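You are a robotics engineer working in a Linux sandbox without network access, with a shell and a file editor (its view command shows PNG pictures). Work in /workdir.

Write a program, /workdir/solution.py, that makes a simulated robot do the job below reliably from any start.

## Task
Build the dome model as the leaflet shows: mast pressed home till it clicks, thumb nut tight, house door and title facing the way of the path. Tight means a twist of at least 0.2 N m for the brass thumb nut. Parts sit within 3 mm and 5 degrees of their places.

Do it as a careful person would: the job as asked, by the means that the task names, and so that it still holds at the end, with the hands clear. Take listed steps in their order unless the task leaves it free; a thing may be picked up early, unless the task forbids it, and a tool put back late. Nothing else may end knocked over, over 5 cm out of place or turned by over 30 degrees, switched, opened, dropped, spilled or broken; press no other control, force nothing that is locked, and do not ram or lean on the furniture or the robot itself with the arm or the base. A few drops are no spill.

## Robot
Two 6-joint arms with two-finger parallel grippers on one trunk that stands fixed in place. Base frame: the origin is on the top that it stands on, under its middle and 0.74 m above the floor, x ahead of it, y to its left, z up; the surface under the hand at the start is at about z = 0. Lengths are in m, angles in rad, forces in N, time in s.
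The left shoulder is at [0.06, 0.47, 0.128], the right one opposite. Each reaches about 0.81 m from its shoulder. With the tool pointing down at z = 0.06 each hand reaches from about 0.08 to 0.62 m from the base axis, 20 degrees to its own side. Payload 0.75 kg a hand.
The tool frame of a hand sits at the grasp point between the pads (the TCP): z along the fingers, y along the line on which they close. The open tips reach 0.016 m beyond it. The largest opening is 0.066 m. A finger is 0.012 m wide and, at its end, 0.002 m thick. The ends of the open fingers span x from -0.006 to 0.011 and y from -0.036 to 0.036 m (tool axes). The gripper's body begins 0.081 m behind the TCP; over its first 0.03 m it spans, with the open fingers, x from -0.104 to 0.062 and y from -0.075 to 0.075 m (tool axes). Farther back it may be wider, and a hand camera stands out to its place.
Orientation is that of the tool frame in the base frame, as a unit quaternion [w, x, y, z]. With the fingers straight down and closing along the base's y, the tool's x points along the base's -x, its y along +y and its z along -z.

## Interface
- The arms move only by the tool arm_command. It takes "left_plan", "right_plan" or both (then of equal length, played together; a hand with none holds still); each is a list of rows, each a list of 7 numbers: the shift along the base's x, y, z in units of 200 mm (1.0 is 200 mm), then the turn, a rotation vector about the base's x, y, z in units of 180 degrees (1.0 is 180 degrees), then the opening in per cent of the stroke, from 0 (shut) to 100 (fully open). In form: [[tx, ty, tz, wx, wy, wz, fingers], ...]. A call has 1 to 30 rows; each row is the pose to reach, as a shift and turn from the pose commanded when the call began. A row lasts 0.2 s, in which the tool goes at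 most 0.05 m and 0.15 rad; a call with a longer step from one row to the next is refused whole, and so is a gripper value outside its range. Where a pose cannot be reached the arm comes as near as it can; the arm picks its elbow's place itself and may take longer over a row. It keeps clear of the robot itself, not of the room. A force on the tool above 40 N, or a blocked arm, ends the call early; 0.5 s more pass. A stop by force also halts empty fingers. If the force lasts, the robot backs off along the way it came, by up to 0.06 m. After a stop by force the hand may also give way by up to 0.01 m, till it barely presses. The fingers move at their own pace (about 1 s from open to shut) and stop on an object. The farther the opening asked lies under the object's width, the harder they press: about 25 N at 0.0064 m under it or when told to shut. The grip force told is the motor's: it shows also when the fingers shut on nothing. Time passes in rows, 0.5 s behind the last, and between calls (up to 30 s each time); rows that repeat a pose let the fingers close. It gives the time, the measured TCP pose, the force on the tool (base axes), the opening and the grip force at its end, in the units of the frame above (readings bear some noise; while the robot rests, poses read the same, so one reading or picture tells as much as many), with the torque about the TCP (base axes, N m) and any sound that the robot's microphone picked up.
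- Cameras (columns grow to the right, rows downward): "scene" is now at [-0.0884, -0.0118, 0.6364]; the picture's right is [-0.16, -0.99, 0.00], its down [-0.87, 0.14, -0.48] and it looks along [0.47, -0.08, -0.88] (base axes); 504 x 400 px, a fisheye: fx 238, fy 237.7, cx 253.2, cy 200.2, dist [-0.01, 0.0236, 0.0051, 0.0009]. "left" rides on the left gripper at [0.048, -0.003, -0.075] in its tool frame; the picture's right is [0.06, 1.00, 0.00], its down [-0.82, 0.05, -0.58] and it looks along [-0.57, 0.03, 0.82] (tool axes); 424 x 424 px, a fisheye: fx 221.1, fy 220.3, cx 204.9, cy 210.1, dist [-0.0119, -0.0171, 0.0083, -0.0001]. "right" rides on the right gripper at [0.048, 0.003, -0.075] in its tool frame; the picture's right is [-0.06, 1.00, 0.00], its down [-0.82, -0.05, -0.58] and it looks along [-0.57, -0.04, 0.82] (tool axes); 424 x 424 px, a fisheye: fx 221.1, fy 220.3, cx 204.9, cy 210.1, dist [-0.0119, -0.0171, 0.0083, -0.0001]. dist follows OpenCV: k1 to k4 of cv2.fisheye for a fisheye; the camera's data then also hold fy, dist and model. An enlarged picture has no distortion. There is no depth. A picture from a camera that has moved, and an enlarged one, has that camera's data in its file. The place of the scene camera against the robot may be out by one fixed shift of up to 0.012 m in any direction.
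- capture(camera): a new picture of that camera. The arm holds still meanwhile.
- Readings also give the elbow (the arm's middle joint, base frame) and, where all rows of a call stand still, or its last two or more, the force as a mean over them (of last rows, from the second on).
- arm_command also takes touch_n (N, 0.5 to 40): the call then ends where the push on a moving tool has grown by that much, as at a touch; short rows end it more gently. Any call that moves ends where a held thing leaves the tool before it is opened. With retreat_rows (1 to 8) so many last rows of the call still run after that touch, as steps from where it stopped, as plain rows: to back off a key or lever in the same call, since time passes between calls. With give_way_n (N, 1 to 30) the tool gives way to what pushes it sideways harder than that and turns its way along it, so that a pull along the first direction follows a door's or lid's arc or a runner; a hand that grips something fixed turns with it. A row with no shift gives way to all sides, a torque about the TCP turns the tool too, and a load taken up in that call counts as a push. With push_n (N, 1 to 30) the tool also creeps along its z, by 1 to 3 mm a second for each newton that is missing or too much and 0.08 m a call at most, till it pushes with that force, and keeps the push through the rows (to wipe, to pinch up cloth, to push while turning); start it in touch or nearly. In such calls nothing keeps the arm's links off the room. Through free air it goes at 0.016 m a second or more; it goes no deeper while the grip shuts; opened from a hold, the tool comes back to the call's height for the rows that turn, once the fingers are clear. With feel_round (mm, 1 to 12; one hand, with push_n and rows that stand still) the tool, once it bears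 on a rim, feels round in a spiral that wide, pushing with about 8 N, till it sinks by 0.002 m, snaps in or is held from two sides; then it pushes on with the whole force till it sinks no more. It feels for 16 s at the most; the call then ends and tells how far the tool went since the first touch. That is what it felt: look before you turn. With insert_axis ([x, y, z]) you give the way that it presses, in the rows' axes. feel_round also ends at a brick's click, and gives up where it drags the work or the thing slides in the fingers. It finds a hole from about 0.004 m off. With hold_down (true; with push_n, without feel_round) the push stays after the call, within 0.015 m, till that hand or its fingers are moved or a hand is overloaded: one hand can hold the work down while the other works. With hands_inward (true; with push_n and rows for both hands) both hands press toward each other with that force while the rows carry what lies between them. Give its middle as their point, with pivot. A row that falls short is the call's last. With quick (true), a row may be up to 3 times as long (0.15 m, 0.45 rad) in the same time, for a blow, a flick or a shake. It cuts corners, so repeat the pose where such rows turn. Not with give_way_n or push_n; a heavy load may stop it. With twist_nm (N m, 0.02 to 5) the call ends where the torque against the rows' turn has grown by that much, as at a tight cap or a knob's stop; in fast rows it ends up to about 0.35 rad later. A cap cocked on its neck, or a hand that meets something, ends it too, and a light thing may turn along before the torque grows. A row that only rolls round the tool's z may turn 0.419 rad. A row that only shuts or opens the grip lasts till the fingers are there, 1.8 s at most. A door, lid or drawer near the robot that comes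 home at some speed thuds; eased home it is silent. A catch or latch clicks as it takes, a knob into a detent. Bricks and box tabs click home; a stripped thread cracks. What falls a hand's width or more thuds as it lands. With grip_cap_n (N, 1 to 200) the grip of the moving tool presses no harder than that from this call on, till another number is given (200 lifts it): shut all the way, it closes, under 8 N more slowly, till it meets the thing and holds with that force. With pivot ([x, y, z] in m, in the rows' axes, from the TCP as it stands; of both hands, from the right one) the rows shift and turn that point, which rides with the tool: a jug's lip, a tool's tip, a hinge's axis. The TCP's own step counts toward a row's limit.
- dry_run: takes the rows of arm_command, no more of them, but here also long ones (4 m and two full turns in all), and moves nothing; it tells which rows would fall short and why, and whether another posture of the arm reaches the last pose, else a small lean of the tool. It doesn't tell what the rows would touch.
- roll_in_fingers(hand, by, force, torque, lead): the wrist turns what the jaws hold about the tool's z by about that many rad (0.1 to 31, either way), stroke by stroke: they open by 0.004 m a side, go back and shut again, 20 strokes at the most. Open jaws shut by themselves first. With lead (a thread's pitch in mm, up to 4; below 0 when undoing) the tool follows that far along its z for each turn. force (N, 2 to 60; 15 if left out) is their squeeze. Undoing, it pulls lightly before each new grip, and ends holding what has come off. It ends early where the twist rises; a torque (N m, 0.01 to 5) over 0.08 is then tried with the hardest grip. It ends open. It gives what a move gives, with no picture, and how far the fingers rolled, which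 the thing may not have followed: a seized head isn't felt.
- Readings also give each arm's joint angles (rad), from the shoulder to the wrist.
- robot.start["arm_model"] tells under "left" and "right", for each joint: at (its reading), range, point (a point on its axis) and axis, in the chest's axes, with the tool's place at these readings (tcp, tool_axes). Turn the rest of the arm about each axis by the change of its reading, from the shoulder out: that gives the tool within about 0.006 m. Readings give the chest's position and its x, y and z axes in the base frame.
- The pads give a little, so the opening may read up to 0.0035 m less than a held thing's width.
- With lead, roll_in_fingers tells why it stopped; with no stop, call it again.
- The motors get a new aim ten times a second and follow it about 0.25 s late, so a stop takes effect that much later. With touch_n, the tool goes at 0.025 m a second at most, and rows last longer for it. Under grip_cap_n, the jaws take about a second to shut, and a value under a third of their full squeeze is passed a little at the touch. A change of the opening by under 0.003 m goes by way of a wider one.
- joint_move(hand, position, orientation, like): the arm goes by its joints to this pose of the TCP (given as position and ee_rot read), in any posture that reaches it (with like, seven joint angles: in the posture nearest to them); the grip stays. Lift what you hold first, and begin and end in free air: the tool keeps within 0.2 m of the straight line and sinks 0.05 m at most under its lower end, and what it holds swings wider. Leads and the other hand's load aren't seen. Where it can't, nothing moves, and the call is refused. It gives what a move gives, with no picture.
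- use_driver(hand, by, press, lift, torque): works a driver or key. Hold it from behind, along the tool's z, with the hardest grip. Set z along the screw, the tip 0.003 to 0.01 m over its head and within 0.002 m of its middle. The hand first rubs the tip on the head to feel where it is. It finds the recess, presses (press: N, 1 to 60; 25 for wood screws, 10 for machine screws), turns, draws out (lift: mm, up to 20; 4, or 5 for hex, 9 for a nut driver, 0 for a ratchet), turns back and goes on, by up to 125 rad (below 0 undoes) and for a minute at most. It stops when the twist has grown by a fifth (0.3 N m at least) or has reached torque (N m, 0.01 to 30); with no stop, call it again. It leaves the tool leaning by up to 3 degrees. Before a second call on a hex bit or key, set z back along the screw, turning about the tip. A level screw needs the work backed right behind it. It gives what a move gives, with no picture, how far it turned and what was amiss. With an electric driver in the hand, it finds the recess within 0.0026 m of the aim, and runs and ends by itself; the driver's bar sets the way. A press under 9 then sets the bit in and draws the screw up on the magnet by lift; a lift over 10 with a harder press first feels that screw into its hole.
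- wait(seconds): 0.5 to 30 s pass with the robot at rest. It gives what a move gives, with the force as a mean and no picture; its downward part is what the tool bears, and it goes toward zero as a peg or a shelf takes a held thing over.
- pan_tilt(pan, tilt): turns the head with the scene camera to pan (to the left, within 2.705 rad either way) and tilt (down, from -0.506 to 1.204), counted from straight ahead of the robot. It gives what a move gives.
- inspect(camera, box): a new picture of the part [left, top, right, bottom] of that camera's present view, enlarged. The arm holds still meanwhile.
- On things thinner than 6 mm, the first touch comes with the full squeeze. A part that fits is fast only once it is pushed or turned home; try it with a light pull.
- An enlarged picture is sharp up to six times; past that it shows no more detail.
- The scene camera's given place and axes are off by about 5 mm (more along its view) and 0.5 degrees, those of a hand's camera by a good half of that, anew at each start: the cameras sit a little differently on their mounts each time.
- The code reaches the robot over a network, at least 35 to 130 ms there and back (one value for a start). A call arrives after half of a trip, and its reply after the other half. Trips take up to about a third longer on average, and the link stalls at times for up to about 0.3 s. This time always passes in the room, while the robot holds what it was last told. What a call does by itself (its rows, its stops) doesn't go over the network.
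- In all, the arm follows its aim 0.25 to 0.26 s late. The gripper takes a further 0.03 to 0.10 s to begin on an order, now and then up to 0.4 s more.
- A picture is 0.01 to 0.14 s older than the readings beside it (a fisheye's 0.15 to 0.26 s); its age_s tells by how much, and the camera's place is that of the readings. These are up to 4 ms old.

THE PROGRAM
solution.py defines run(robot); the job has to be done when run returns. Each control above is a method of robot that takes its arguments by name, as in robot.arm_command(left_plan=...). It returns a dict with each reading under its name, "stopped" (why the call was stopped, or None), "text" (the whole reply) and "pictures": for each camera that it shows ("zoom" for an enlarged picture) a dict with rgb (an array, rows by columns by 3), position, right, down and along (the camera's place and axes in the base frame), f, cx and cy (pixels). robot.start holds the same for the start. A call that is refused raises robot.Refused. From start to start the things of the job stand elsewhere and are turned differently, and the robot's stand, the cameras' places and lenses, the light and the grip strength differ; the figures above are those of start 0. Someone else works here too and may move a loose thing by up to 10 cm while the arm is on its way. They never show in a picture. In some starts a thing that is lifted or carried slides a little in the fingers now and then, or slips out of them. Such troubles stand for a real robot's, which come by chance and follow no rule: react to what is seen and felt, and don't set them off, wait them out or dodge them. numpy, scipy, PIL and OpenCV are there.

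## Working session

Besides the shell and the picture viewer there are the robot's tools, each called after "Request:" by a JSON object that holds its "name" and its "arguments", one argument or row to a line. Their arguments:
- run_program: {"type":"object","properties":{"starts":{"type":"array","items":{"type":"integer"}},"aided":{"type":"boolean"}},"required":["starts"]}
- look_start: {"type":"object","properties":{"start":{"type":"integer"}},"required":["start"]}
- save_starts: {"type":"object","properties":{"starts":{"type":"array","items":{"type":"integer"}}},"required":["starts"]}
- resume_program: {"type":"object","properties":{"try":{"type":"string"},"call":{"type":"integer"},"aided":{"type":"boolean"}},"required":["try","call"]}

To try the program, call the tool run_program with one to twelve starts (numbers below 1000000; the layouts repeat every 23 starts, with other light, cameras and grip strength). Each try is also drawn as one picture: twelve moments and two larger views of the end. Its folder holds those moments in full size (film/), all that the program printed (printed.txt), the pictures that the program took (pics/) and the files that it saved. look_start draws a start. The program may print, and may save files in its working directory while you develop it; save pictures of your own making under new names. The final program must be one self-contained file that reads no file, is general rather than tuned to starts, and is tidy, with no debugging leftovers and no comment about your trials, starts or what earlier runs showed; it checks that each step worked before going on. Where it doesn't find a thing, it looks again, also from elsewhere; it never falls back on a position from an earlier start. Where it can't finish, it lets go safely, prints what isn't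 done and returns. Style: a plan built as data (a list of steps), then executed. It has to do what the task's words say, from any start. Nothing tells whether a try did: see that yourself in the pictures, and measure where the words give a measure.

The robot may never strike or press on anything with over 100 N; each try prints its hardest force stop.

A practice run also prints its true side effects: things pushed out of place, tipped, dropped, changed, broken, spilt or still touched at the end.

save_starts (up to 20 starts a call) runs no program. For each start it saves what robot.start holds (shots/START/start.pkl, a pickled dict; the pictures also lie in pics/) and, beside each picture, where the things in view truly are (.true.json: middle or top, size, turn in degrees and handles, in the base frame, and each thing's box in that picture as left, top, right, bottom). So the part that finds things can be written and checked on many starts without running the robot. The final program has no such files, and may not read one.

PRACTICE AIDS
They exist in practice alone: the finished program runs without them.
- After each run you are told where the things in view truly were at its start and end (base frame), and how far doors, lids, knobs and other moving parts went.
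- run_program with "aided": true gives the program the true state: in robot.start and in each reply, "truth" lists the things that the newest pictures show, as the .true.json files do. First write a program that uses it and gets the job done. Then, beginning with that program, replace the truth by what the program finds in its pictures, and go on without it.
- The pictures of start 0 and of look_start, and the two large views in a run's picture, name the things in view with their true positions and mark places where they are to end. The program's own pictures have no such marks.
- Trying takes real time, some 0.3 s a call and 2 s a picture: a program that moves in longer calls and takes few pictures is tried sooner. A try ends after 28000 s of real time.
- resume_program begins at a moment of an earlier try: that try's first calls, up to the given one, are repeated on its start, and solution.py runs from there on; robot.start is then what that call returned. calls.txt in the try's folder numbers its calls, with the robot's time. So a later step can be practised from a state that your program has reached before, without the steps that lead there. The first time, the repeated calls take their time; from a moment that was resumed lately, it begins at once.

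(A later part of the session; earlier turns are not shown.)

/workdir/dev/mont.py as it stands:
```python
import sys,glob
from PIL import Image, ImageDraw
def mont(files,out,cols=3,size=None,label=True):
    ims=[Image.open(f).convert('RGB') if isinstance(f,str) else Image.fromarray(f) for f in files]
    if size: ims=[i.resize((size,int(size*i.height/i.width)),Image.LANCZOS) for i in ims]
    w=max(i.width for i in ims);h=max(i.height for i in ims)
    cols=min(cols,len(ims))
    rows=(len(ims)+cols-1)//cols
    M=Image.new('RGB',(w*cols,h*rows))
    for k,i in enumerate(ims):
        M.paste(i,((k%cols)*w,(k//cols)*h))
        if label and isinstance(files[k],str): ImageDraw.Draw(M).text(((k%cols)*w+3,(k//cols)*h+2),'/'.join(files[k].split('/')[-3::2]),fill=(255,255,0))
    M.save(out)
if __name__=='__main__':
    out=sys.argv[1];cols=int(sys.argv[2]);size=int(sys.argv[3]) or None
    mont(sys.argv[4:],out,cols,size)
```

View /workdir/v/a.png

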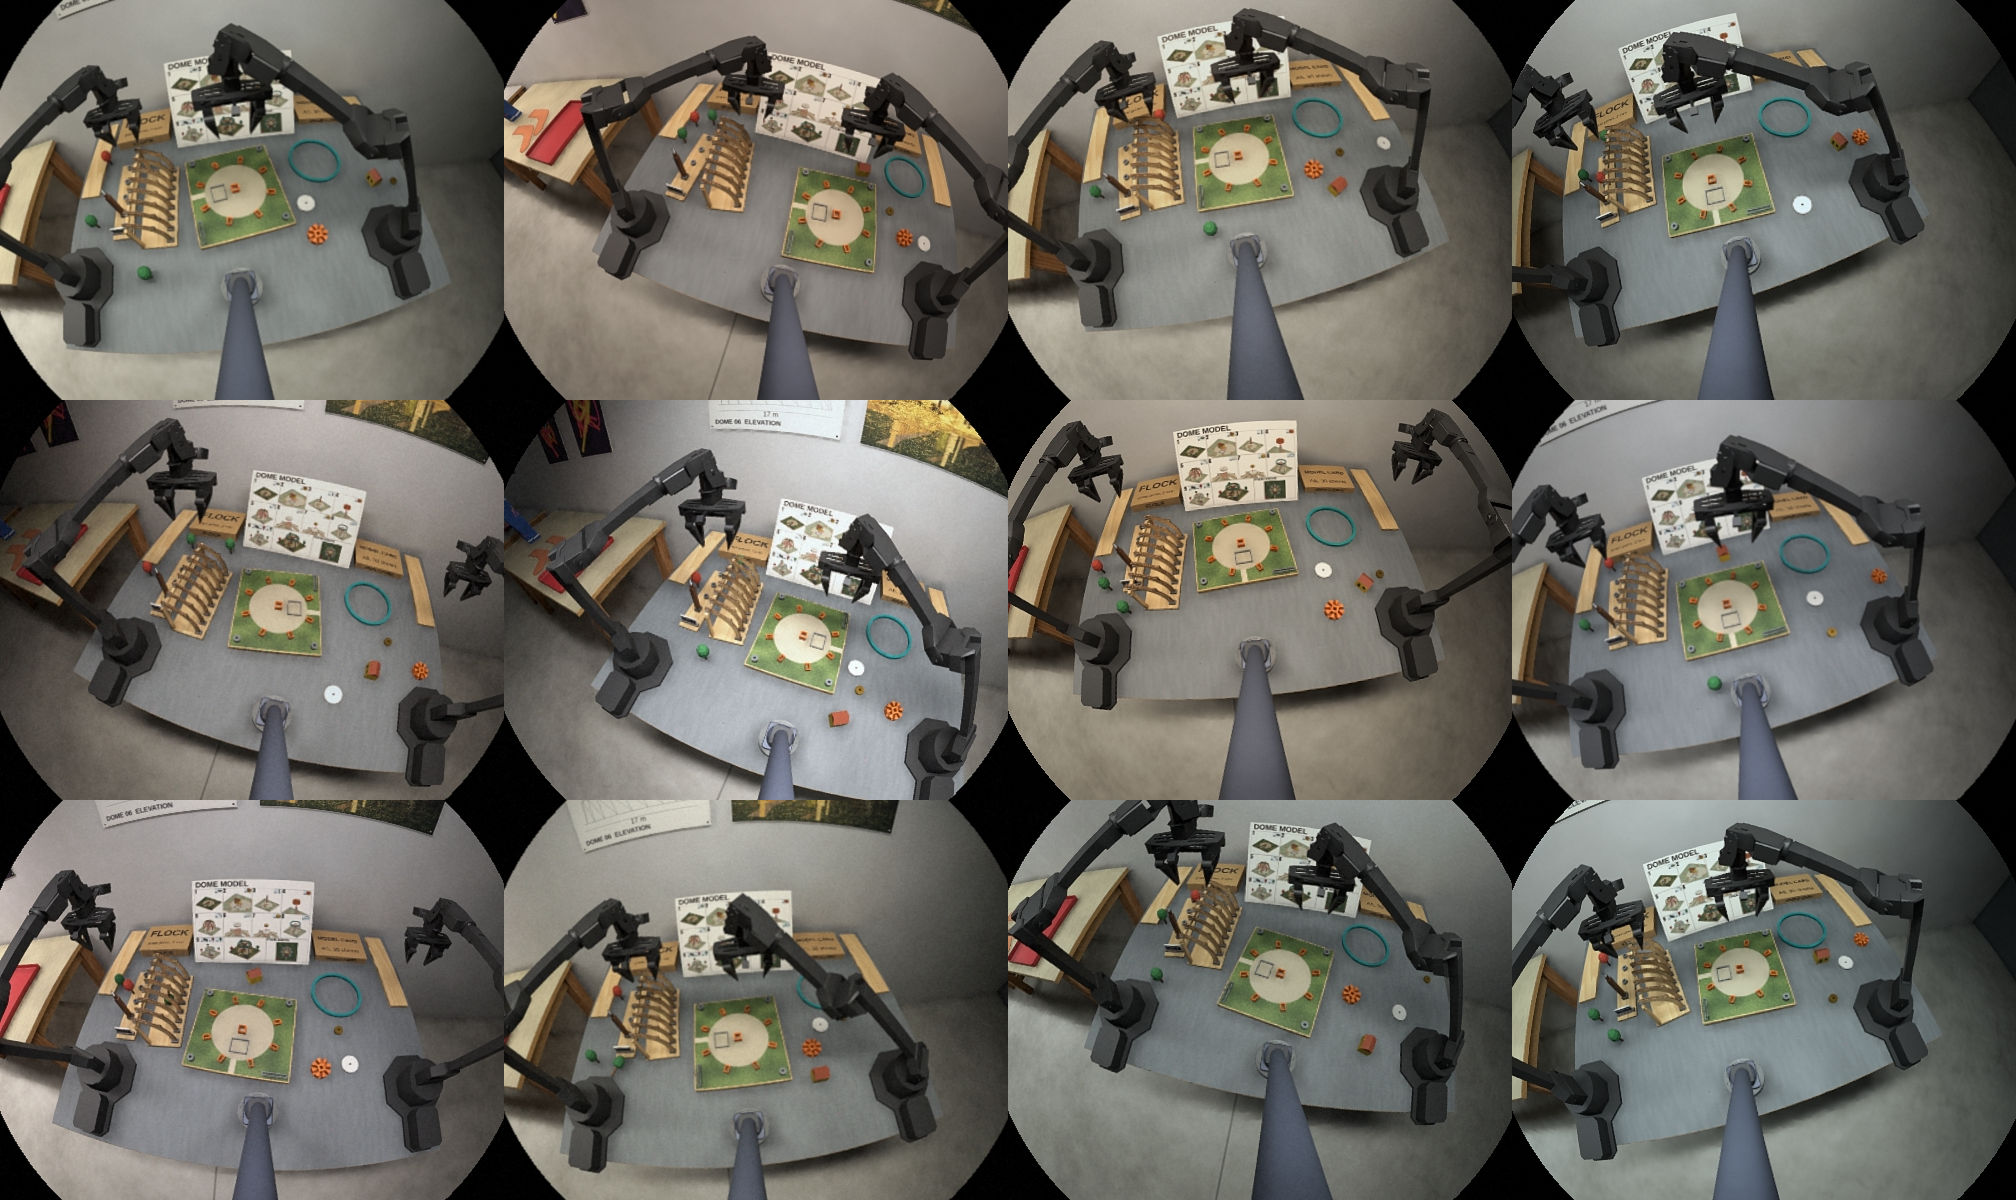

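View /workdir/v/b.png

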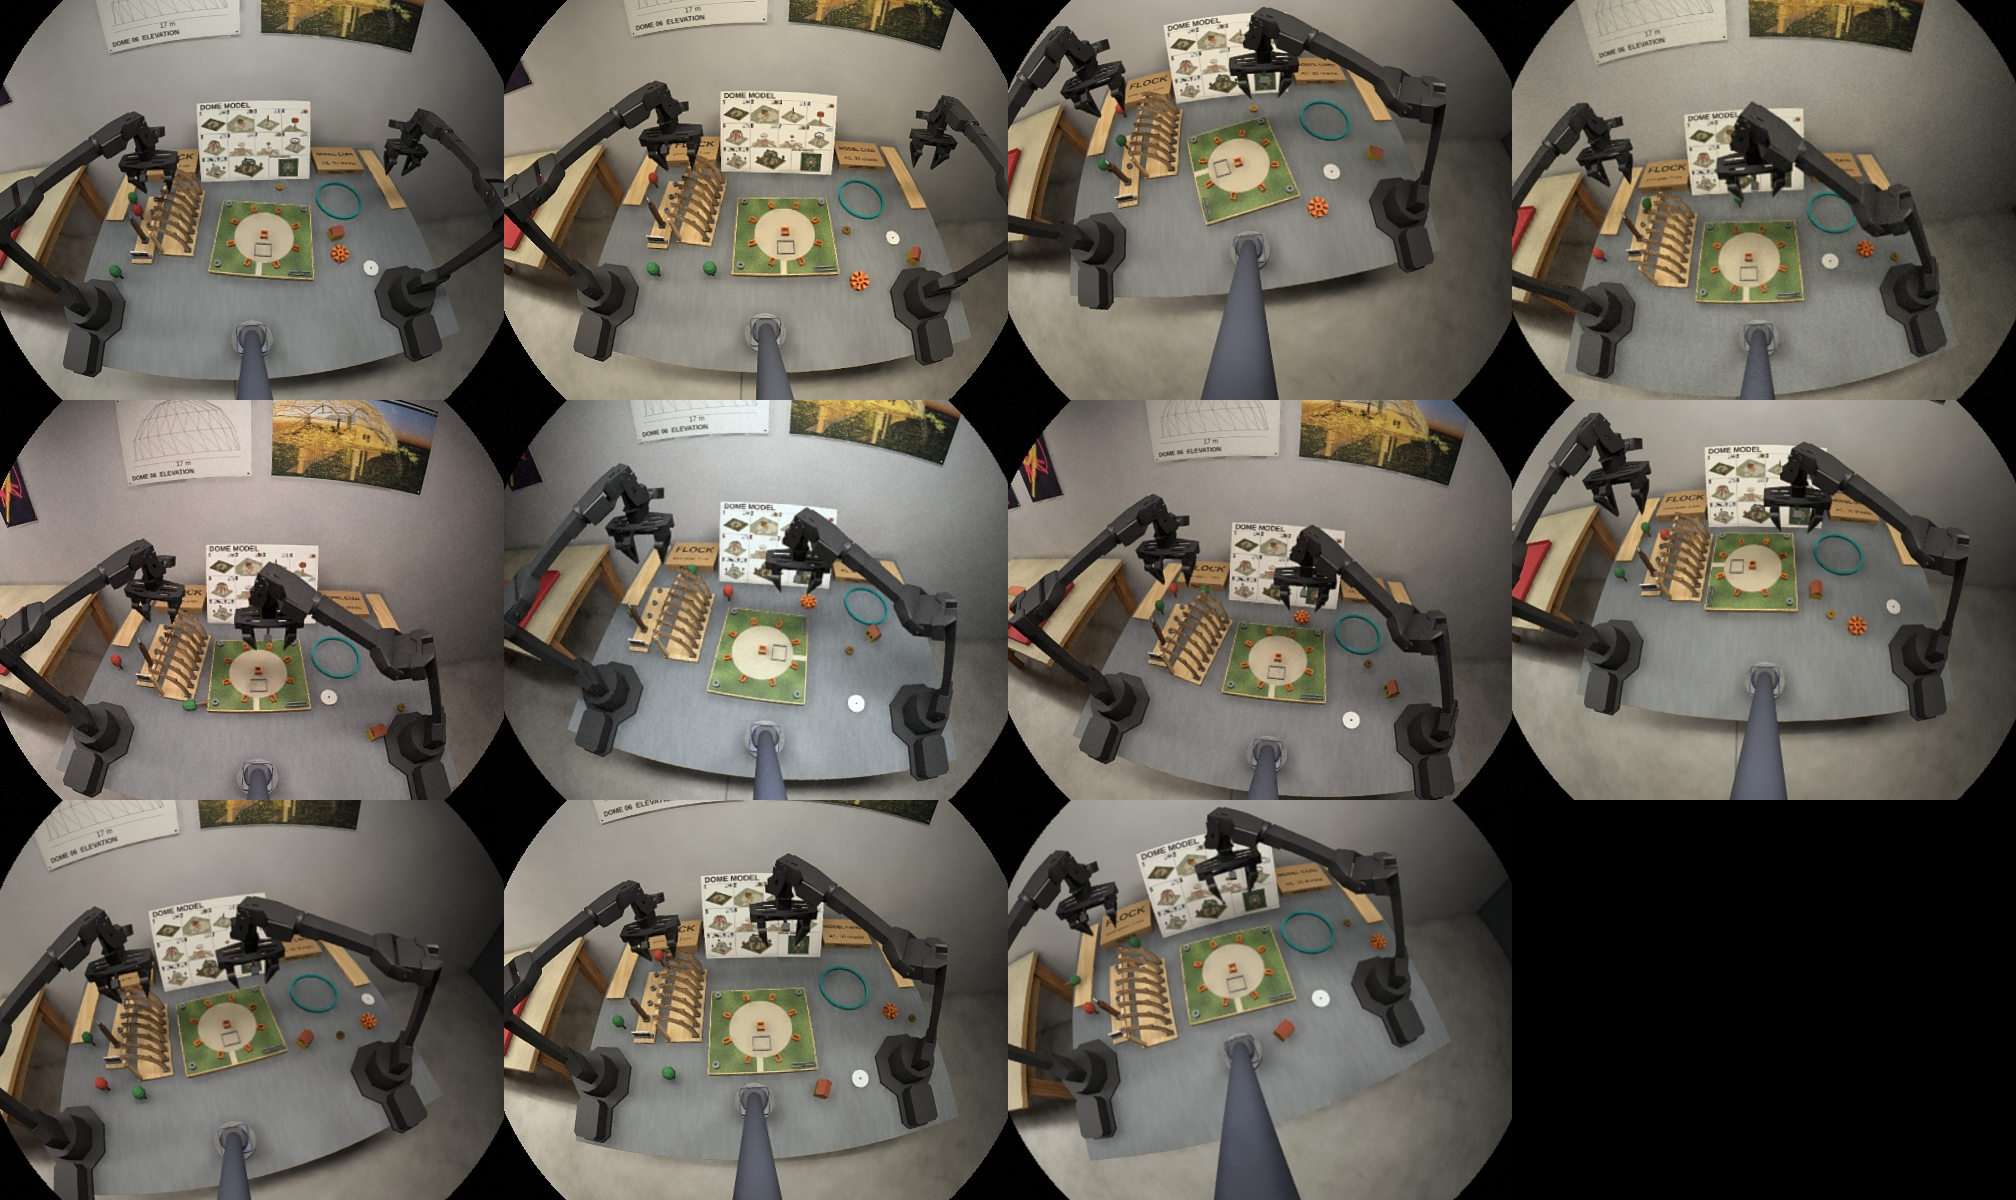

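```bash
cd /workdir; cat > dev/base0.py <<'EOF'
import numpy as np, cv2, pickle, time
from scipy.spatial.transform import Rotation
def rot(v): return cv2.Rodrigues(np.asarray(v,float))[0]
def rotvec(R): return Rotation.from_matrix(R).as_rotvec()
def Rz(a): return rot([0,0,a])
def Ry(a): return rot([0,a,0])
def Rx(a): return rot([a,0,0])
def pose(R=None,t=(0,0,0)):
    T=np.eye(4); T[:3,3]=t
    if R is not None: T[:3,:3]=R
    return T
def inv(T): return pose(T[:3,:3].T,-T[:3,:3].T@T[:3,3])
def apply(T,P): return np.asarray(P,float)@T[:3,:3].T+T[:3,3]
DOWN=np.diag([-1.,1,-1]); D=np.pi/180
def down(yaw,tilt=0): return Rz(yaw)@Ry(-tilt)@DOWN
class View:
    def __init__(s,p):
        s.rgb=p.get('rgb'); R=np.array([p['right'],p['down'],p['along']],float).T
        u,_,v=np.linalg.svd(R); s.T=pose(u@v,p['position'])
        s.f=p['f']; s.fy=p.get('fy',s.f); s.cx=p['cx']; s.cy=p['cy']; s.dist=p.get('dist')
    def project(s,P):
        P=np.atleast_2d(P)
        if s.dist is None:
            z=np.maximum(P[:,2],1e-4); return np.c_[s.f*P[:,0]/z+s.cx,s.fy*P[:,1]/z+s.cy]
        r=np.maximum(np.hypot(P[:,0],P[:,1]),1e-9); th=np.arctan2(r,P[:,2]); k=s.dist; t2=th*th
        d=th*(1+t2*(k[0]+t2*(k[1]+t2*(k[2]+t2*k[3]))))/r
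        return np.c_[s.f*P[:,0]*d+s.cx,s.fy*P[:,1]*d+s.cy]
    def rays(s,uv):
        uv=np.atleast_2d(uv).astype(float); x=(uv[:,0]-s.cx)/s.f; y=(uv[:,1]-s.cy)/s.fy
        if s.dist is None:
            d=np.c_[x,y,np.ones(len(x))]; return d/np.linalg.norm(d,axis=1)[:,None]
        rd=np.maximum(np.hypot(x,y),1e-9); th=rd.copy(); k=s.dist
        for _ in range(8):
            t2=th*th; th=rd/(1+t2*(k[0]+t2*(k[1]+t2*(k[2]+t2*k[3]))))
        return np.c_[np.sin(th)*x/rd,np.sin(th)*y/rd,np.cos(th)]
class Rig:
    def __init__(s,robot):
        s.robot=robot; s.r=robot.start; s.log=[]; s.n=0
        s.lens={c:View(p) for c,p in robot.start['pictures'].items()}
        s.mount={h:inv(s.tool(h))@s.lens[h].T for h in ('left','right')}
        s.grip={'left':100,'right':100}
    def tool(s,h):
        q=s.r[h+'_ee_rot']; return pose(Rotation.from_quat([q[1],q[2],q[3],q[0]]).as_matrix(),s.r[h+'_position'])
    def call(s,name,**k):
        r=getattr(s.robot,name)(**k); s.n+=1
        if 'left_position' in r: s.r=r
        s.log.append((s.n,name,k,{a:b for a,b in r.items() if a!='pictures'},{a:b for a,b in s.r.items() if a!='pictures'}))
        return r
    def rows(s,h,rows,**k):
        return s.call('arm_command',**{h+'_plan':[[float(x) for x in r] for r in rows]},**k)
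    def shift(s,h,d=(0,0,0),w=(0,0,0),grip=None,step=0.035,turn=0.13,hold=0,**k):
        if grip is not None: s.grip[h]=grip
        d=np.array(d,float); w=np.array(w,float)
        n=int(max(1,np.ceil(np.linalg.norm(d)/step),np.ceil(np.linalg.norm(w)/turn)))
        parts=int(np.ceil((n+hold)/30)); n=int(np.ceil(n/parts))
        for p in range(parts):
            fr=[(i+1)/n/parts for i in range(n)]+[1/parts]*(hold if p==parts-1 else 0)
            r=s.rows(h,[[*(d*f/0.2),*(w*f/np.pi),s.grip[h]] for f in fr[:30]],**k)
            if r['stopped']: print('stopped',r['stopped']); break
        return r
    def goto(s,h,T,**k):
        C=s.tool(h); return s.shift(h,T[:3,3]-C[:3,3],rotvec(T[:3,:3]@C[:3,:3].T),**k)
    def cam(s,c): return s.lens[c].T if c=='scene' else s.tool(c)@s.mount[c]
    def zoom(s,c,P,half):
        u,v=s.lens[c].project(apply(inv(s.cam(c)),P))[0]
        return s.box(c,u,v,half)
    def box(s,c,u,v,half):
        H,W=s.lens[c].rgb.shape[:2]; u=np.clip(u,half,W-half); v=np.clip(v,half,H-half)
        return View(s.call('inspect',camera=c,box=[int(u-half),int(v-half),int(u+half),int(v+half)])['pictures']['zoom'])
    def snap(s,c): return View(s.call('capture',camera=c)['pictures'][c])
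    def save(s): pickle.dump(s.log,open('log.pkl','wb'))
EOF
cat > dev/e1.py <<'EOF'
def run(robot):
    g=Rig(robot); t0=time.time()
    g.goto('left',pose(down(0),[0.3,0.42,0.28]))
    B=pose(Rz(-173*D),[0.285,-0.021,0])
    for yaw,p in [(0,[0.25,-0.02,0.22]),(90,[0.285,-0.06,0.2]),(180,[0.33,-0.02,0.2])]:
        g.goto('right',pose(down(yaw*D),p)); print(g.r['text'])
        g.snap('right'); g.zoom('right',[0.285,-0.021,0.018],120)
        g.zoom('right',[0.285,-0.021,0.018],45)
    # close ups, camera looking from the side
    g.goto('right',pose(down(90*D),[0.285,-0.06,0.2]))
    for yaw,P in [(90,[0.285,-0.021,0.02]),(90,[0.285,0.025,0.02]),(60,[0.33,-0.12,0.02]),(60,[0.41,-0.12,0.02]),(90,[0.18,0.09,0.02]),(120,[0.112,-0.226,0.01]),(90,[0.215,-0.22,0.005]),(30,[0.37,-0.25,0.005]),(0,[0.263,-0.48,0.02]),(-30,[0.24,-0.53,0.005])]:
        P=np.array(P)
        g.goto('right',pose(down(yaw*D),P+Rz(yaw*D)@[-0.02,0,0.075]))
        v=g.snap('right'); g.zoom('right',P,55)
        g.goto('right',pose(down(yaw*D,25*D),P+Rz(yaw*D)@[-0.05,0,0.065]))
        g.zoom('right',P,55)
        g.shift('right',[0,0,0.06])
    print('real',time.time()-t0)
    g.save()
EOF
cat dev/base0.py dev/e1.py > solution.py
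```

```text
(no output)
```

Request:
{"name": "run_program", "arguments": {
  "starts": [0],
  "aided": true
}}

```text
start 0: the program ran to its end; ended at 58 s after 74 calls; force stops 0; side effects: none; picture: runs/005_start0/film.png
truly, at the start (base frame, m): site board middle [0.285, -0.021, 0.018], turned -173.0 degrees; plywood rib middle [0.159, 0.22, 0.074], turned -92.0 degrees; plywood rib middle [0.193, 0.219, 0.074], turned -92.0 degrees; plywood rib middle [0.227, 0.218, 0.074], turned -92.0 degrees; plywood rib middle [0.261, 0.217, 0.074], turned -92.0 degrees; plywood rib middle [0.295, 0.216, 0.074], turned -92.0 degrees; plywood rib middle [0.329, 0.214, 0.074], turned -92.0 degrees; plywood rib middle [0.363, 0.213, 0.074], turned -92.0 degrees; plywood rib middle [0.397, 0.212, 0.074], turned -92.0 degrees; green model tree middle [0.232, 0.434, 0.038], turned 17.0 degrees; green model tree middle [0.061, 0.242, 0.038], turned 51.0 degrees; red model tree middle [0.486, 0.427, 0.038], turned 133.0 degrees; title plate middle [0.2, 0.335, 0.026], turned -90.0 degrees; model house middle [0.263, -0.48, 0.023], turned -171.0 degrees; crown hub middle [0.112, -0.226, 0.009], turned 94.0 degrees; clamp disc middle [0.215, -0.22, 0.004], turned -76.0 degrees
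truly, at the end (base frame, m): site board middle [0.285, -0.021, 0.018], turned -173.0 degrees; plywood rib middle [0.159, 0.22, 0.074], turned -92.0 degrees; plywood rib middle [0.193, 0.219, 0.074], turned -92.0 degrees; plywood rib middle [0.227, 0.218, 0.074], turned -92.0 degrees; plywood rib middle [0.261, 0.217, 0.074], turned -92.0 degrees; plywood rib middle [0.295, 0.216, 0.074], turned -92.0 degrees; plywood rib middle [0.329, 0.214, 0.074], turned -92.0 degrees; plywood rib middle [0.363, 0.213, 0.074], turned -92.0 degrees; plywood rib middle [0.397, 0.212, 0.074], turned -92.0 degrees; green model tree middle [0.232, 0.434, 0.038], turned 17.0 degrees; green model tree middle [0.061, 0.242, 0.038], turned 51.0 degrees; red model tree middle [0.486, 0.427, 0.038], turned 133.0 degrees; title plate middle [0.2, 0.335, 0.026], turned -90.0 degrees; model house middle [0.263, -0.48, 0.023], turned -171.0 degrees; crown hub middle [0.112, -0.226, 0.009], turned 94.0 degrees; clamp disc middle [0.215, -0.22, 0.004], turned -76.0 degrees
time: 2.8
left_position: [0.3025, 0.4184, 0.2834]
left_ee_rot: [0.002, 0.0, 1.0, -0.004]
left_wrist_force: [5.0, -0.8, 2.8]
left_moment: [-0.01, -0.05, 0.08]
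left_finger_gap: 0.066
left_grip_force: 0.0
left_joint angles: [0.202, -0.354, 0.0, 1.747, 0.009, 1.744, 0.202]
left_elbow: [0.0131, 0.48, 0.43]
right_position: [0.2509, -0.0196, 0.2137]
right_ee_rot: [-0.003, -0.002, 1.0, -0.007]
right_wrist_force: [4.9, 9.3, 2.6]
right_moment: [-0.02, 0.06, 0.06]
right_finger_gap: 0.066
right_grip_force: 0.0
right_joint angles: [1.169, 0.501, 0.0, 0.901, 0.0, 1.756, 1.166]
right_elbow: [0.1369, -0.2891, 0.3631]
right joints allow a turn about the tool's z of: [1.745, -4.189]
chest position: [-0.0001, 0.0002, 0.128]
chest axes: [[1.0, 0.0, 0.0], [0.0, 1.0, 0.0], [0.0, 0.0, 1.0]]
head pan, tilt: [-0.164, 1.072]
time: 6.2
left_position: [0.3021, 0.4186, 0.2832]
left_ee_rot: [0.001, 0.0, 1.0, -0.004]
left_wrist_force: [3.1, -2.2, 2.1]
left_moment: [0.03, -0.03, 0.1]
left_finger_gap: 0.066
left_grip_force: 0.1
left_joint angles: [0.202, -0.356, 0.0, 1.749, 0.009, 1.744, 0.202]
left_elbow: [0.0121, 0.48, 0.4301]
right_position: [0.2814, -0.0592, 0.202]
right_ee_rot: [-0.024, -0.704, 0.71, 0.012]
right_wrist_force: [4.9, 8.1, 2.6]
right_moment: [-0.06, 0.01, -0.06]
right_finger_gap: 0.066
right_grip_force: 0.0
right_joint angles: [1.061, 0.415, 0.0, 1.079, 0.035, 1.688, -0.499]
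right_elbow: [0.1458, -0.3169, 0.3791]
right joints allow a turn about the tool's z of: [3.491, -2.443]
chest position: [-0.0001, 0.0002, 0.128]
chest axes: [[1.0, 0.0, 0.0], [0.0, 1.0, 0.0], [0.0, 0.0, 1.0]]
head pan, tilt: [-0.164, 1.072]
time: 9.7
left_position: [0.3019, 0.4187, 0.2829]
left_ee_rot: [0.001, 0.0, 1.0, -0.004]
left_wrist_force: [3.1, -1.5, 1.4]
left_moment: [0.01, -0.05, 0.06]
left_finger_gap: 0.066
left_grip_force: 0.1
left_joint angles: [0.202, -0.356, 0.0, 1.751, 0.009, 1.745, 0.202]
left_elbow: [0.0121, 0.48, 0.4301]
right_position: [0.3288, -0.0221, 0.2051]
right_ee_rot: [0.005, 1.0, 0.001, -0.023]
right_wrist_force: [-3.1, -5.5, -1.3]
right_moment: [-0.01, 0.04, -0.04]
right_finger_gap: 0.066
right_grip_force: 0.0
right_joint angles: [1.018, 0.723, 0.0, 0.539, 0.035, 1.913, -2.115]
right_elbow: [0.188, -0.2631, 0.3139]
right joints allow a turn about the tool's z of: [5.061, -0.873]
chest position: [-0.0001, 0.0002, 0.128]
chest axes: [[1.0, 0.0, 0.0], [0.0, 1.0, 0.0], [0.0, 0.0, 1.0]]
head pan, tilt: [-0.164, 1.072]
real 70.9742784500122
```

```bash
cd /workdir; R=$(ls -d runs/* | tail -1); ls $R; tail -1 $R/printed.txt; cd $R/pics; ls *.png | tr '\n' ' '; cd /workdir; python3 dev/mont.py v/a.png 5 400 $(ls $R/pics/*_zoom.png | tail -20); python3 dev/mont.py v/b.png 3 500 $(ls $R/pics/*_zoom.png | head -6)
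```

```text
calls.txt
film
film.png
log.pkl
pics
printed.txt
solution.py
real 70.9742784500122
000_left.png 000_right.png 000_scene.png 003_right.png 004_zoom.png 005_zoom.png 008_right.png 009_zoom.png 010_zoom.png 012_right.png 013_zoom.png 014_zoom.png 018_right.png 019_zoom.png 021_zoom.png 025_right.png 026_zoom.png 028_zoom.png 031_right.png 032_zoom.png 035_zoom.png 038_right.png 039_zoom.png 041_zoom.png 045_right.png 046_zoom.png 048_zoom.png 052_right.png 053_zoom.png 055_zoom.png 059_right.png 060_zoom.png 062_zoom.png 066_right.png 067_zoom.png 069_zoom.png 072_right.png 073_zoom.png 076_zoom.png 079_right.png 080_zoom.png 082_zoom.png 
```

View /workdir/v/a.png

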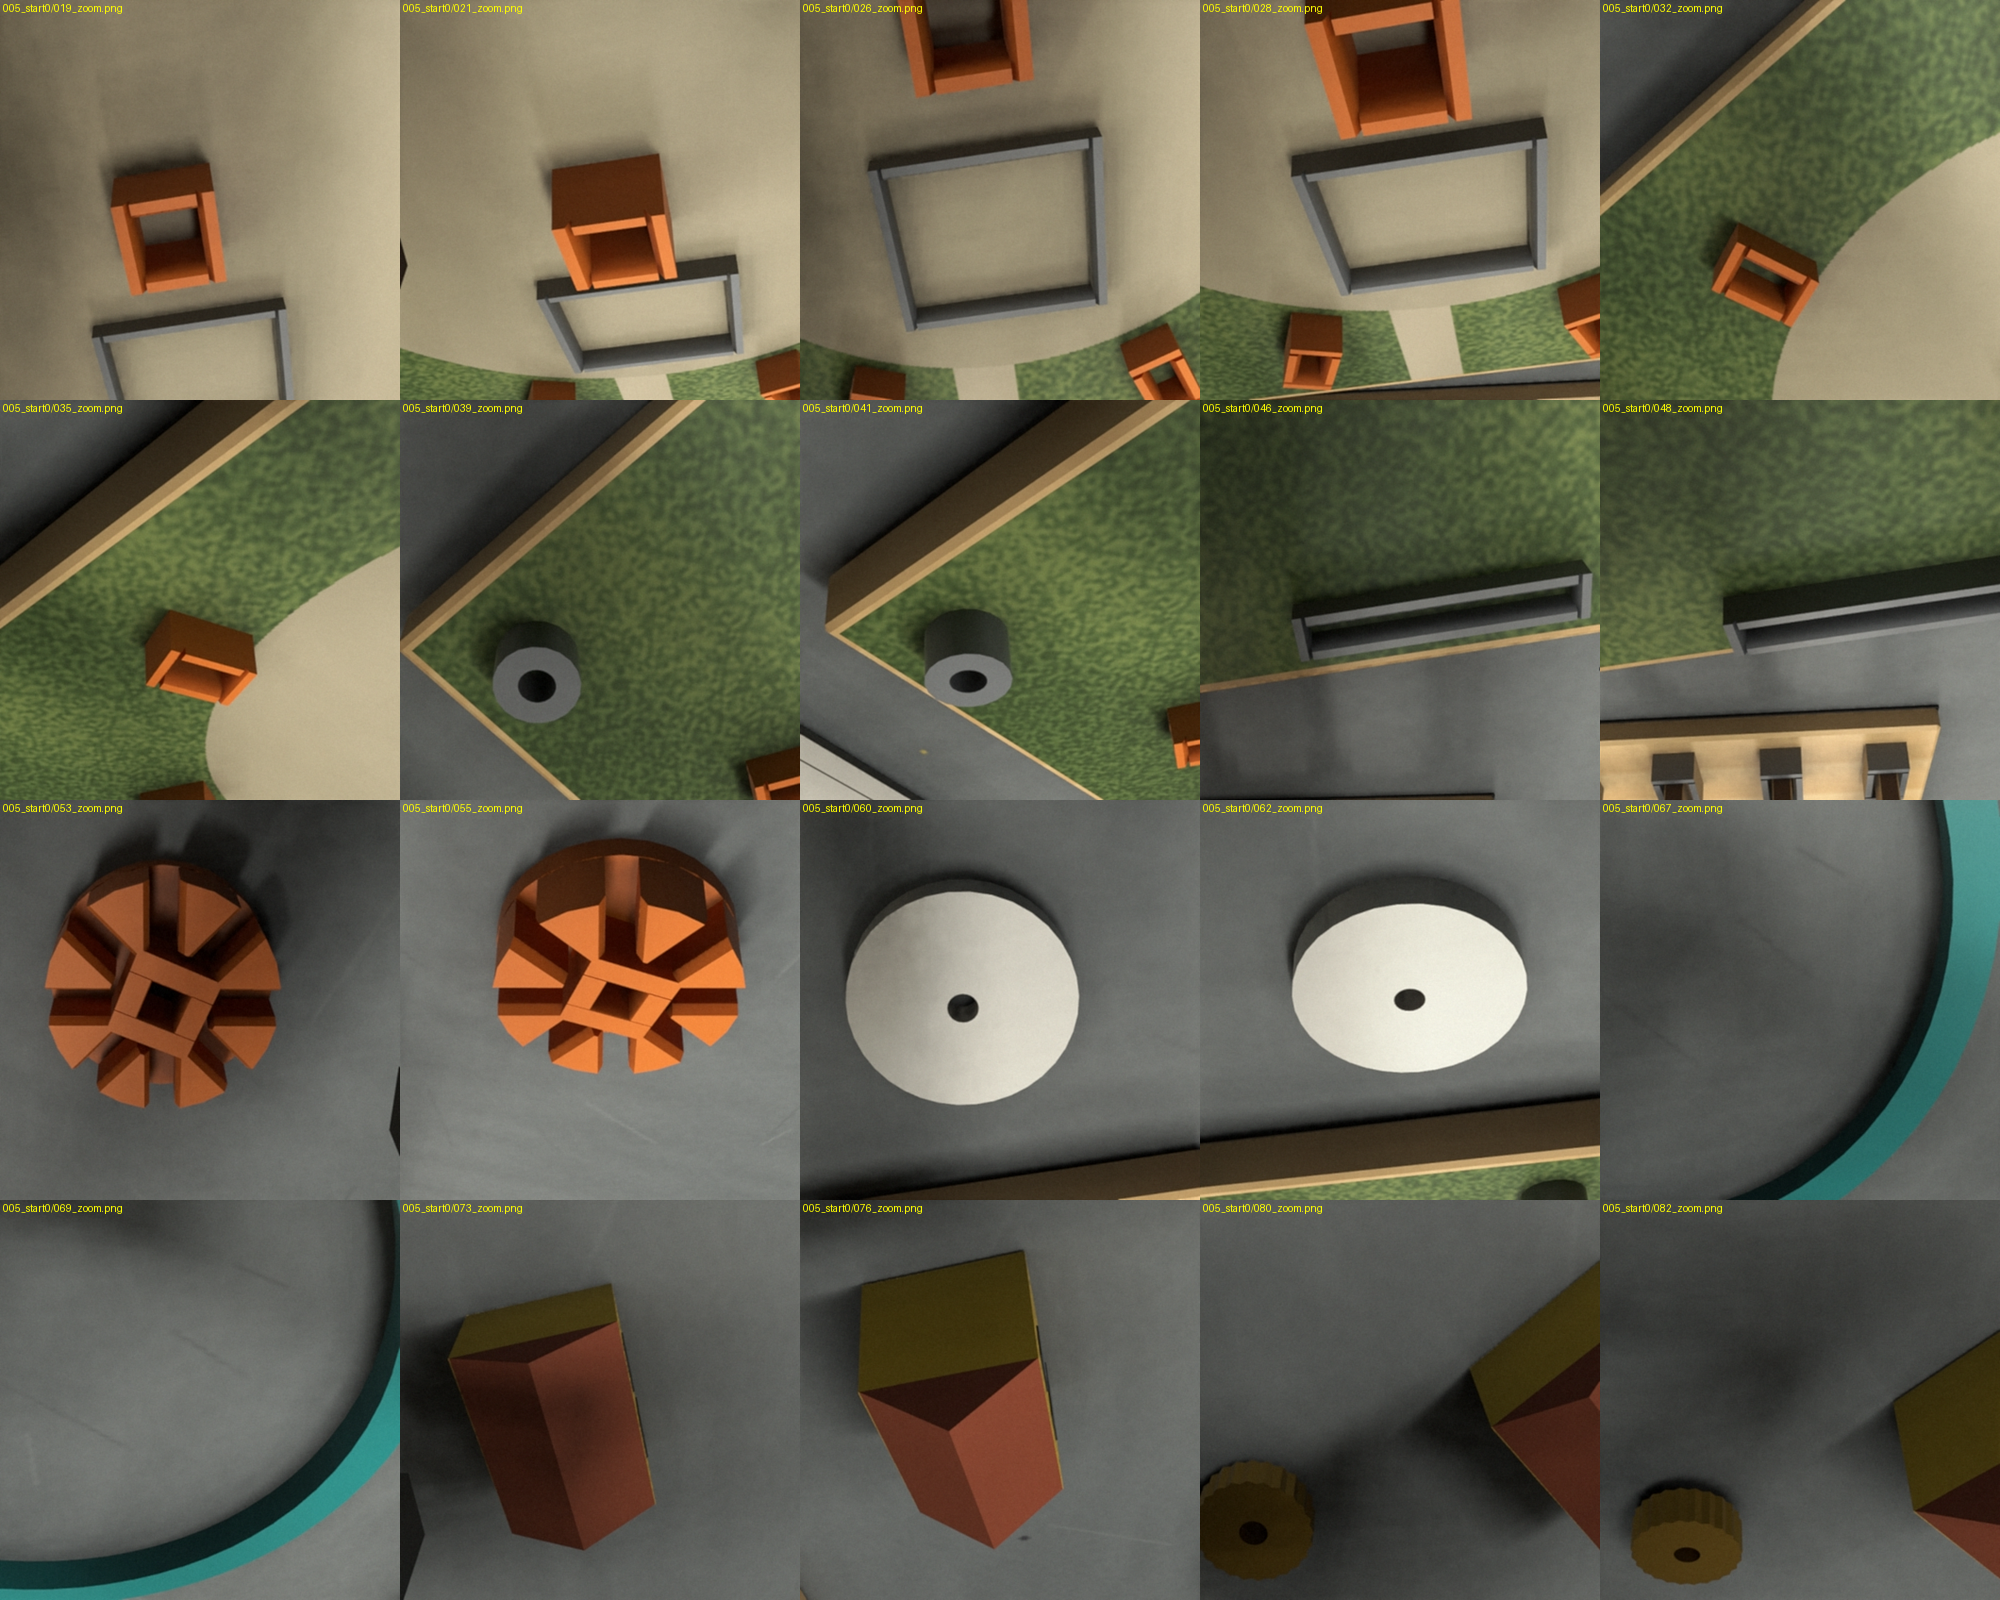

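View /workdir/v/b.png

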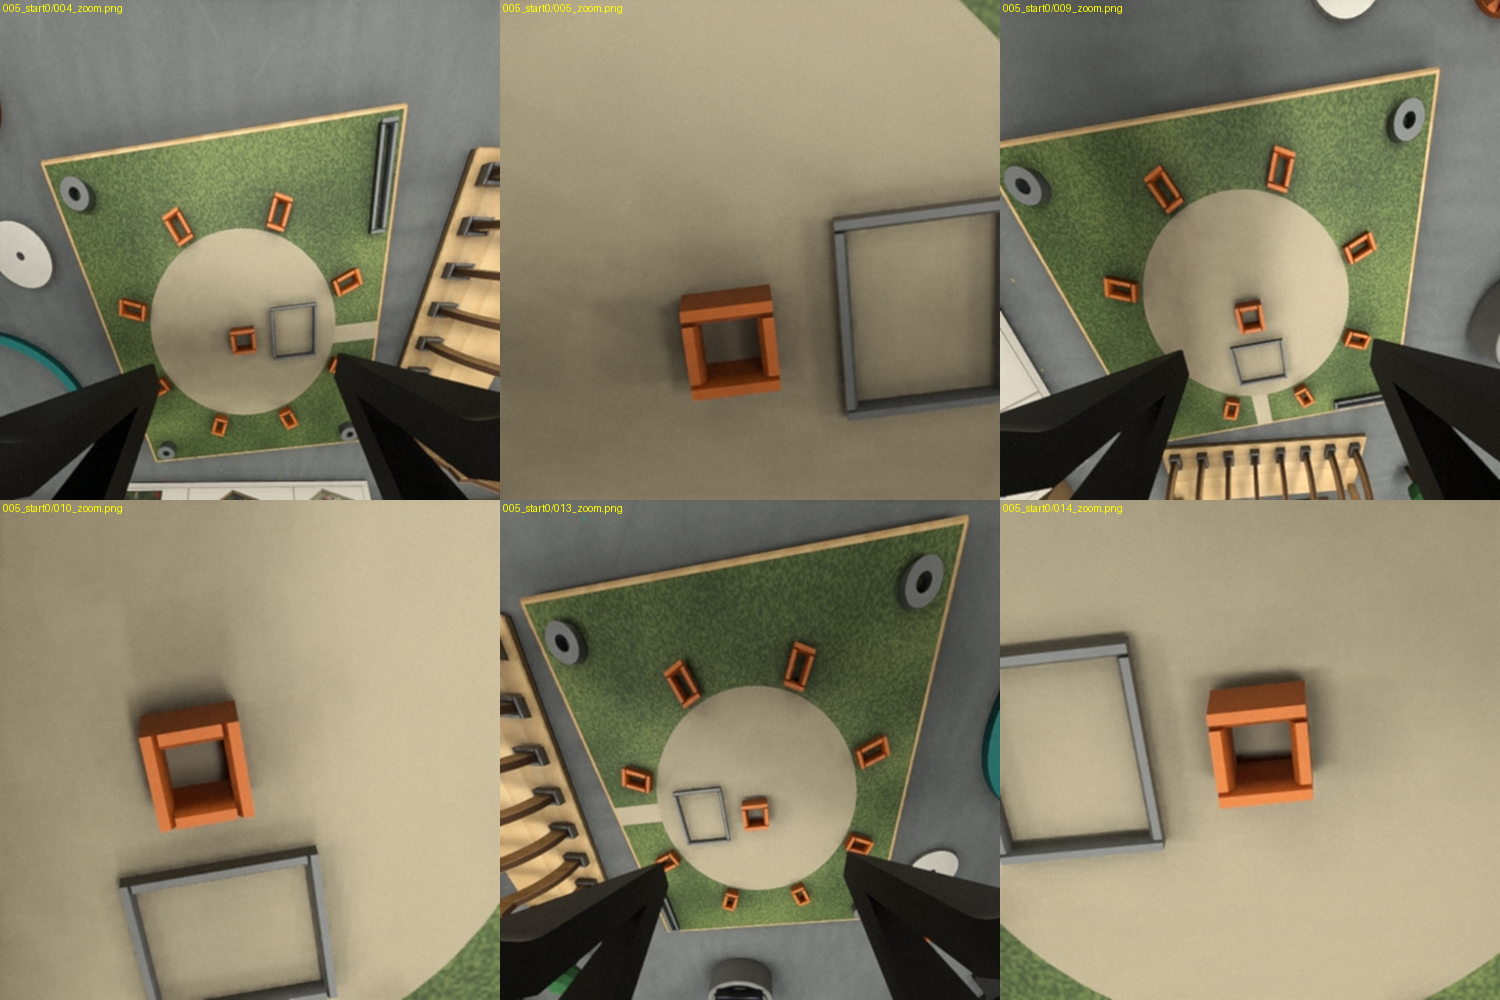

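```bash
cd /workdir; python3 - <<'EOF'
s=open('dev/base0.py').read()
s=s.replace("s.log.append((s.n,name,k,{a:b for a,b in r.items() if a!='pictures'},","s.log.append((s.n,name,k,dict(r),")
open('dev/base0.py','w').write(s)
EOF
head -12 runs/005_start0/calls.txt
cat > dev/e1.py <<'EOF'
def run(robot):
    g=Rig(robot); t0=time.time()
    g.goto('right',pose(down(0),[0.3,-0.3,0.28]))
    def view(yaw,tilt,P,dist,halves,h='left'):
        R=down(yaw*D,tilt*D); C=pose(R)@g.mount[h]
        p=np.array(P)-C[:3,2]*dist-C[:3,3]
        print(yaw,tilt,P,p)
        T=g.tool(h)
        g.goto(h,pose(T[:3,:3],[T[0,3],T[1,3],max(T[2,3],0.24)]))
        g.goto(h,pose(R,[p[0],p[1],max(p[2],0.24)]))
        g.goto(h,pose(R,p))
        print(g.tool(h)[:3,3])
        g.snap(h)
        for Q,half in halves: g.zoom(h,Q,half)
    rib=[0.159,0.22,0.074]
    view(-20,15,rib,0.2,[(rib,100),([0.159,0.185,0.03],45),([0.159,0.25,0.13],50)])
    view(-45,20,rib,0.2,[(rib,100),([0.159,0.185,0.03],45),([0.159,0.25,0.13],50)])
    view(-90,10,[0.2,0.26,0.12],0.18,[([0.2,0.24,0.1],100),([0.159,0.26,0.13],45)])
    m=[0.265,0.335,0.09]
    view(-90,25,m,0.22,[(m,110),([0.265,0.335,0.15],50),([0.265,0.335,0.02],40),([0.2,0.335,0.02],45)])
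    view(-20,15,m,0.24,[(m,110),([0.265,0.335,0.15],50),([0.265,0.335,0.02],40),([0.2,0.335,0.02],45),([0.232,0.434,0.038],55)])
    view(0,0,[0.34,0.3,0.02],0.3,[([0.3,0.28,0.02],120)])
    rib=[0.397,0.212,0.074]
    view(-150,15,rib,0.22,[(rib,100),([0.397,0.177,0.03],45),([0.397,0.245,0.13],50),([0.486,0.427,0.038],50)])
    print('real',time.time()-t0)
    g.save()
EOF
cat dev/base0.py dev/e1.py > solution.py
```

```text
1 1.8 s arm_command
2 2.8 s arm_command
3 2.9 s capture
4 2.9 s inspect
5 3.0 s inspect
6 6.2 s arm_command
7 6.2 s capture
8 6.3 s inspect
9 6.4 s inspect
10 9.7 s arm_command
11 9.8 s capture
12 9.9 s inspect
```

Request:
{"name": "run_program", "arguments": {
  "starts": [0]
}}

```text
start 0: the program ran to its end; ended at 36 s after 51 calls; force stops 0; side effects: none; picture: runs/006_start0/film.png
truly, at the start (base frame, m): site board middle [0.285, -0.021, 0.018], turned -173.0 degrees; plywood rib middle [0.159, 0.22, 0.074], turned -92.0 degrees; plywood rib middle [0.193, 0.219, 0.074], turned -92.0 degrees; plywood rib middle [0.227, 0.218, 0.074], turned -92.0 degrees; plywood rib middle [0.261, 0.217, 0.074], turned -92.0 degrees; plywood rib middle [0.295, 0.216, 0.074], turned -92.0 degrees; plywood rib middle [0.329, 0.214, 0.074], turned -92.0 degrees; plywood rib middle [0.363, 0.213, 0.074], turned -92.0 degrees; plywood rib middle [0.397, 0.212, 0.074], turned -92.0 degrees; green model tree middle [0.232, 0.434, 0.038], turned 17.0 degrees; green model tree middle [0.061, 0.242, 0.038], turned 51.0 degrees; red model tree middle [0.486, 0.427, 0.038], turned 133.0 degrees; title plate middle [0.2, 0.335, 0.026], turned -90.0 degrees; model house middle [0.263, -0.48, 0.023], turned -171.0 degrees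; crown hub middle [0.112, -0.226, 0.009], turned 94.0 degrees; clamp disc middle [0.215, -0.22, 0.004], turned -76.0 degrees
truly, at the end (base frame, m): site board middle [0.285, -0.021, 0.018], turned -173.0 degrees; plywood rib middle [0.159, 0.22, 0.074], turned -92.0 degrees; plywood rib middle [0.193, 0.219, 0.074], turned -92.0 degrees; plywood rib middle [0.227, 0.218, 0.074], turned -92.0 degrees; plywood rib middle [0.261, 0.217, 0.074], turned -92.0 degrees; plywood rib middle [0.295, 0.216, 0.074], turned -92.0 degrees; plywood rib middle [0.329, 0.214, 0.074], turned -92.0 degrees; plywood rib middle [0.363, 0.213, 0.074], turned -92.0 degrees; plywood rib middle [0.397, 0.212, 0.074], turned -92.0 degrees; green model tree middle [0.232, 0.434, 0.038], turned 17.0 degrees; green model tree middle [0.061, 0.242, 0.038], turned 51.0 degrees; red model tree middle [0.486, 0.427, 0.038], turned 133.0 degrees; title plate middle [0.2, 0.335, 0.026], turned -90.0 degrees; model house middle [0.263, -0.48, 0.023], turned -171.0 degrees; crown hub middle [0.112, -0.226, 0.009], turned 94.0 degrees; clamp disc middle [0.215, -0.22, 0.004], turned -76.0 degrees
-20 15 [0.159, 0.22, 0.074] [0.07542186 0.24713467 0.14115367]
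[0.0754 0.2497 0.1446]
-45 20 [0.159, 0.22, 0.074] [0.09081781 0.28381629 0.13324426]
[0.0917 0.2843 0.1347]
-90 10 [0.2, 0.26, 0.12] [0.19756875 0.32746664 0.18044773]
[0.1987 0.3249 0.1854]
-90 25 [0.265, 0.335, 0.09] [0.26125693 0.45047784 0.15084154]
[0.2632 0.4521 0.1569]
-20 15 [0.265, 0.335, 0.09] [0.15214326 0.37139521 0.1827858 ]
[0.1528 0.3704 0.1882]
0 0 [0.34, 0.3, 0.02] [0.21505289 0.29363331 0.1893429 ]
[0.2172 0.2913 0.1956]
-150 15 [0.397, 0.212, 0.074] [0.48446631 0.26682082 0.15396973]
[0.4852 0.2664 0.147 ]
real 46.986844539642334
```

```bash
cd /workdir; R=$(ls -d runs/* | tail -1); python3 dev/mont.py v/a.png 5 400 $(ls $R/pics/*_zoom.png)
```

```text
(no output)
```

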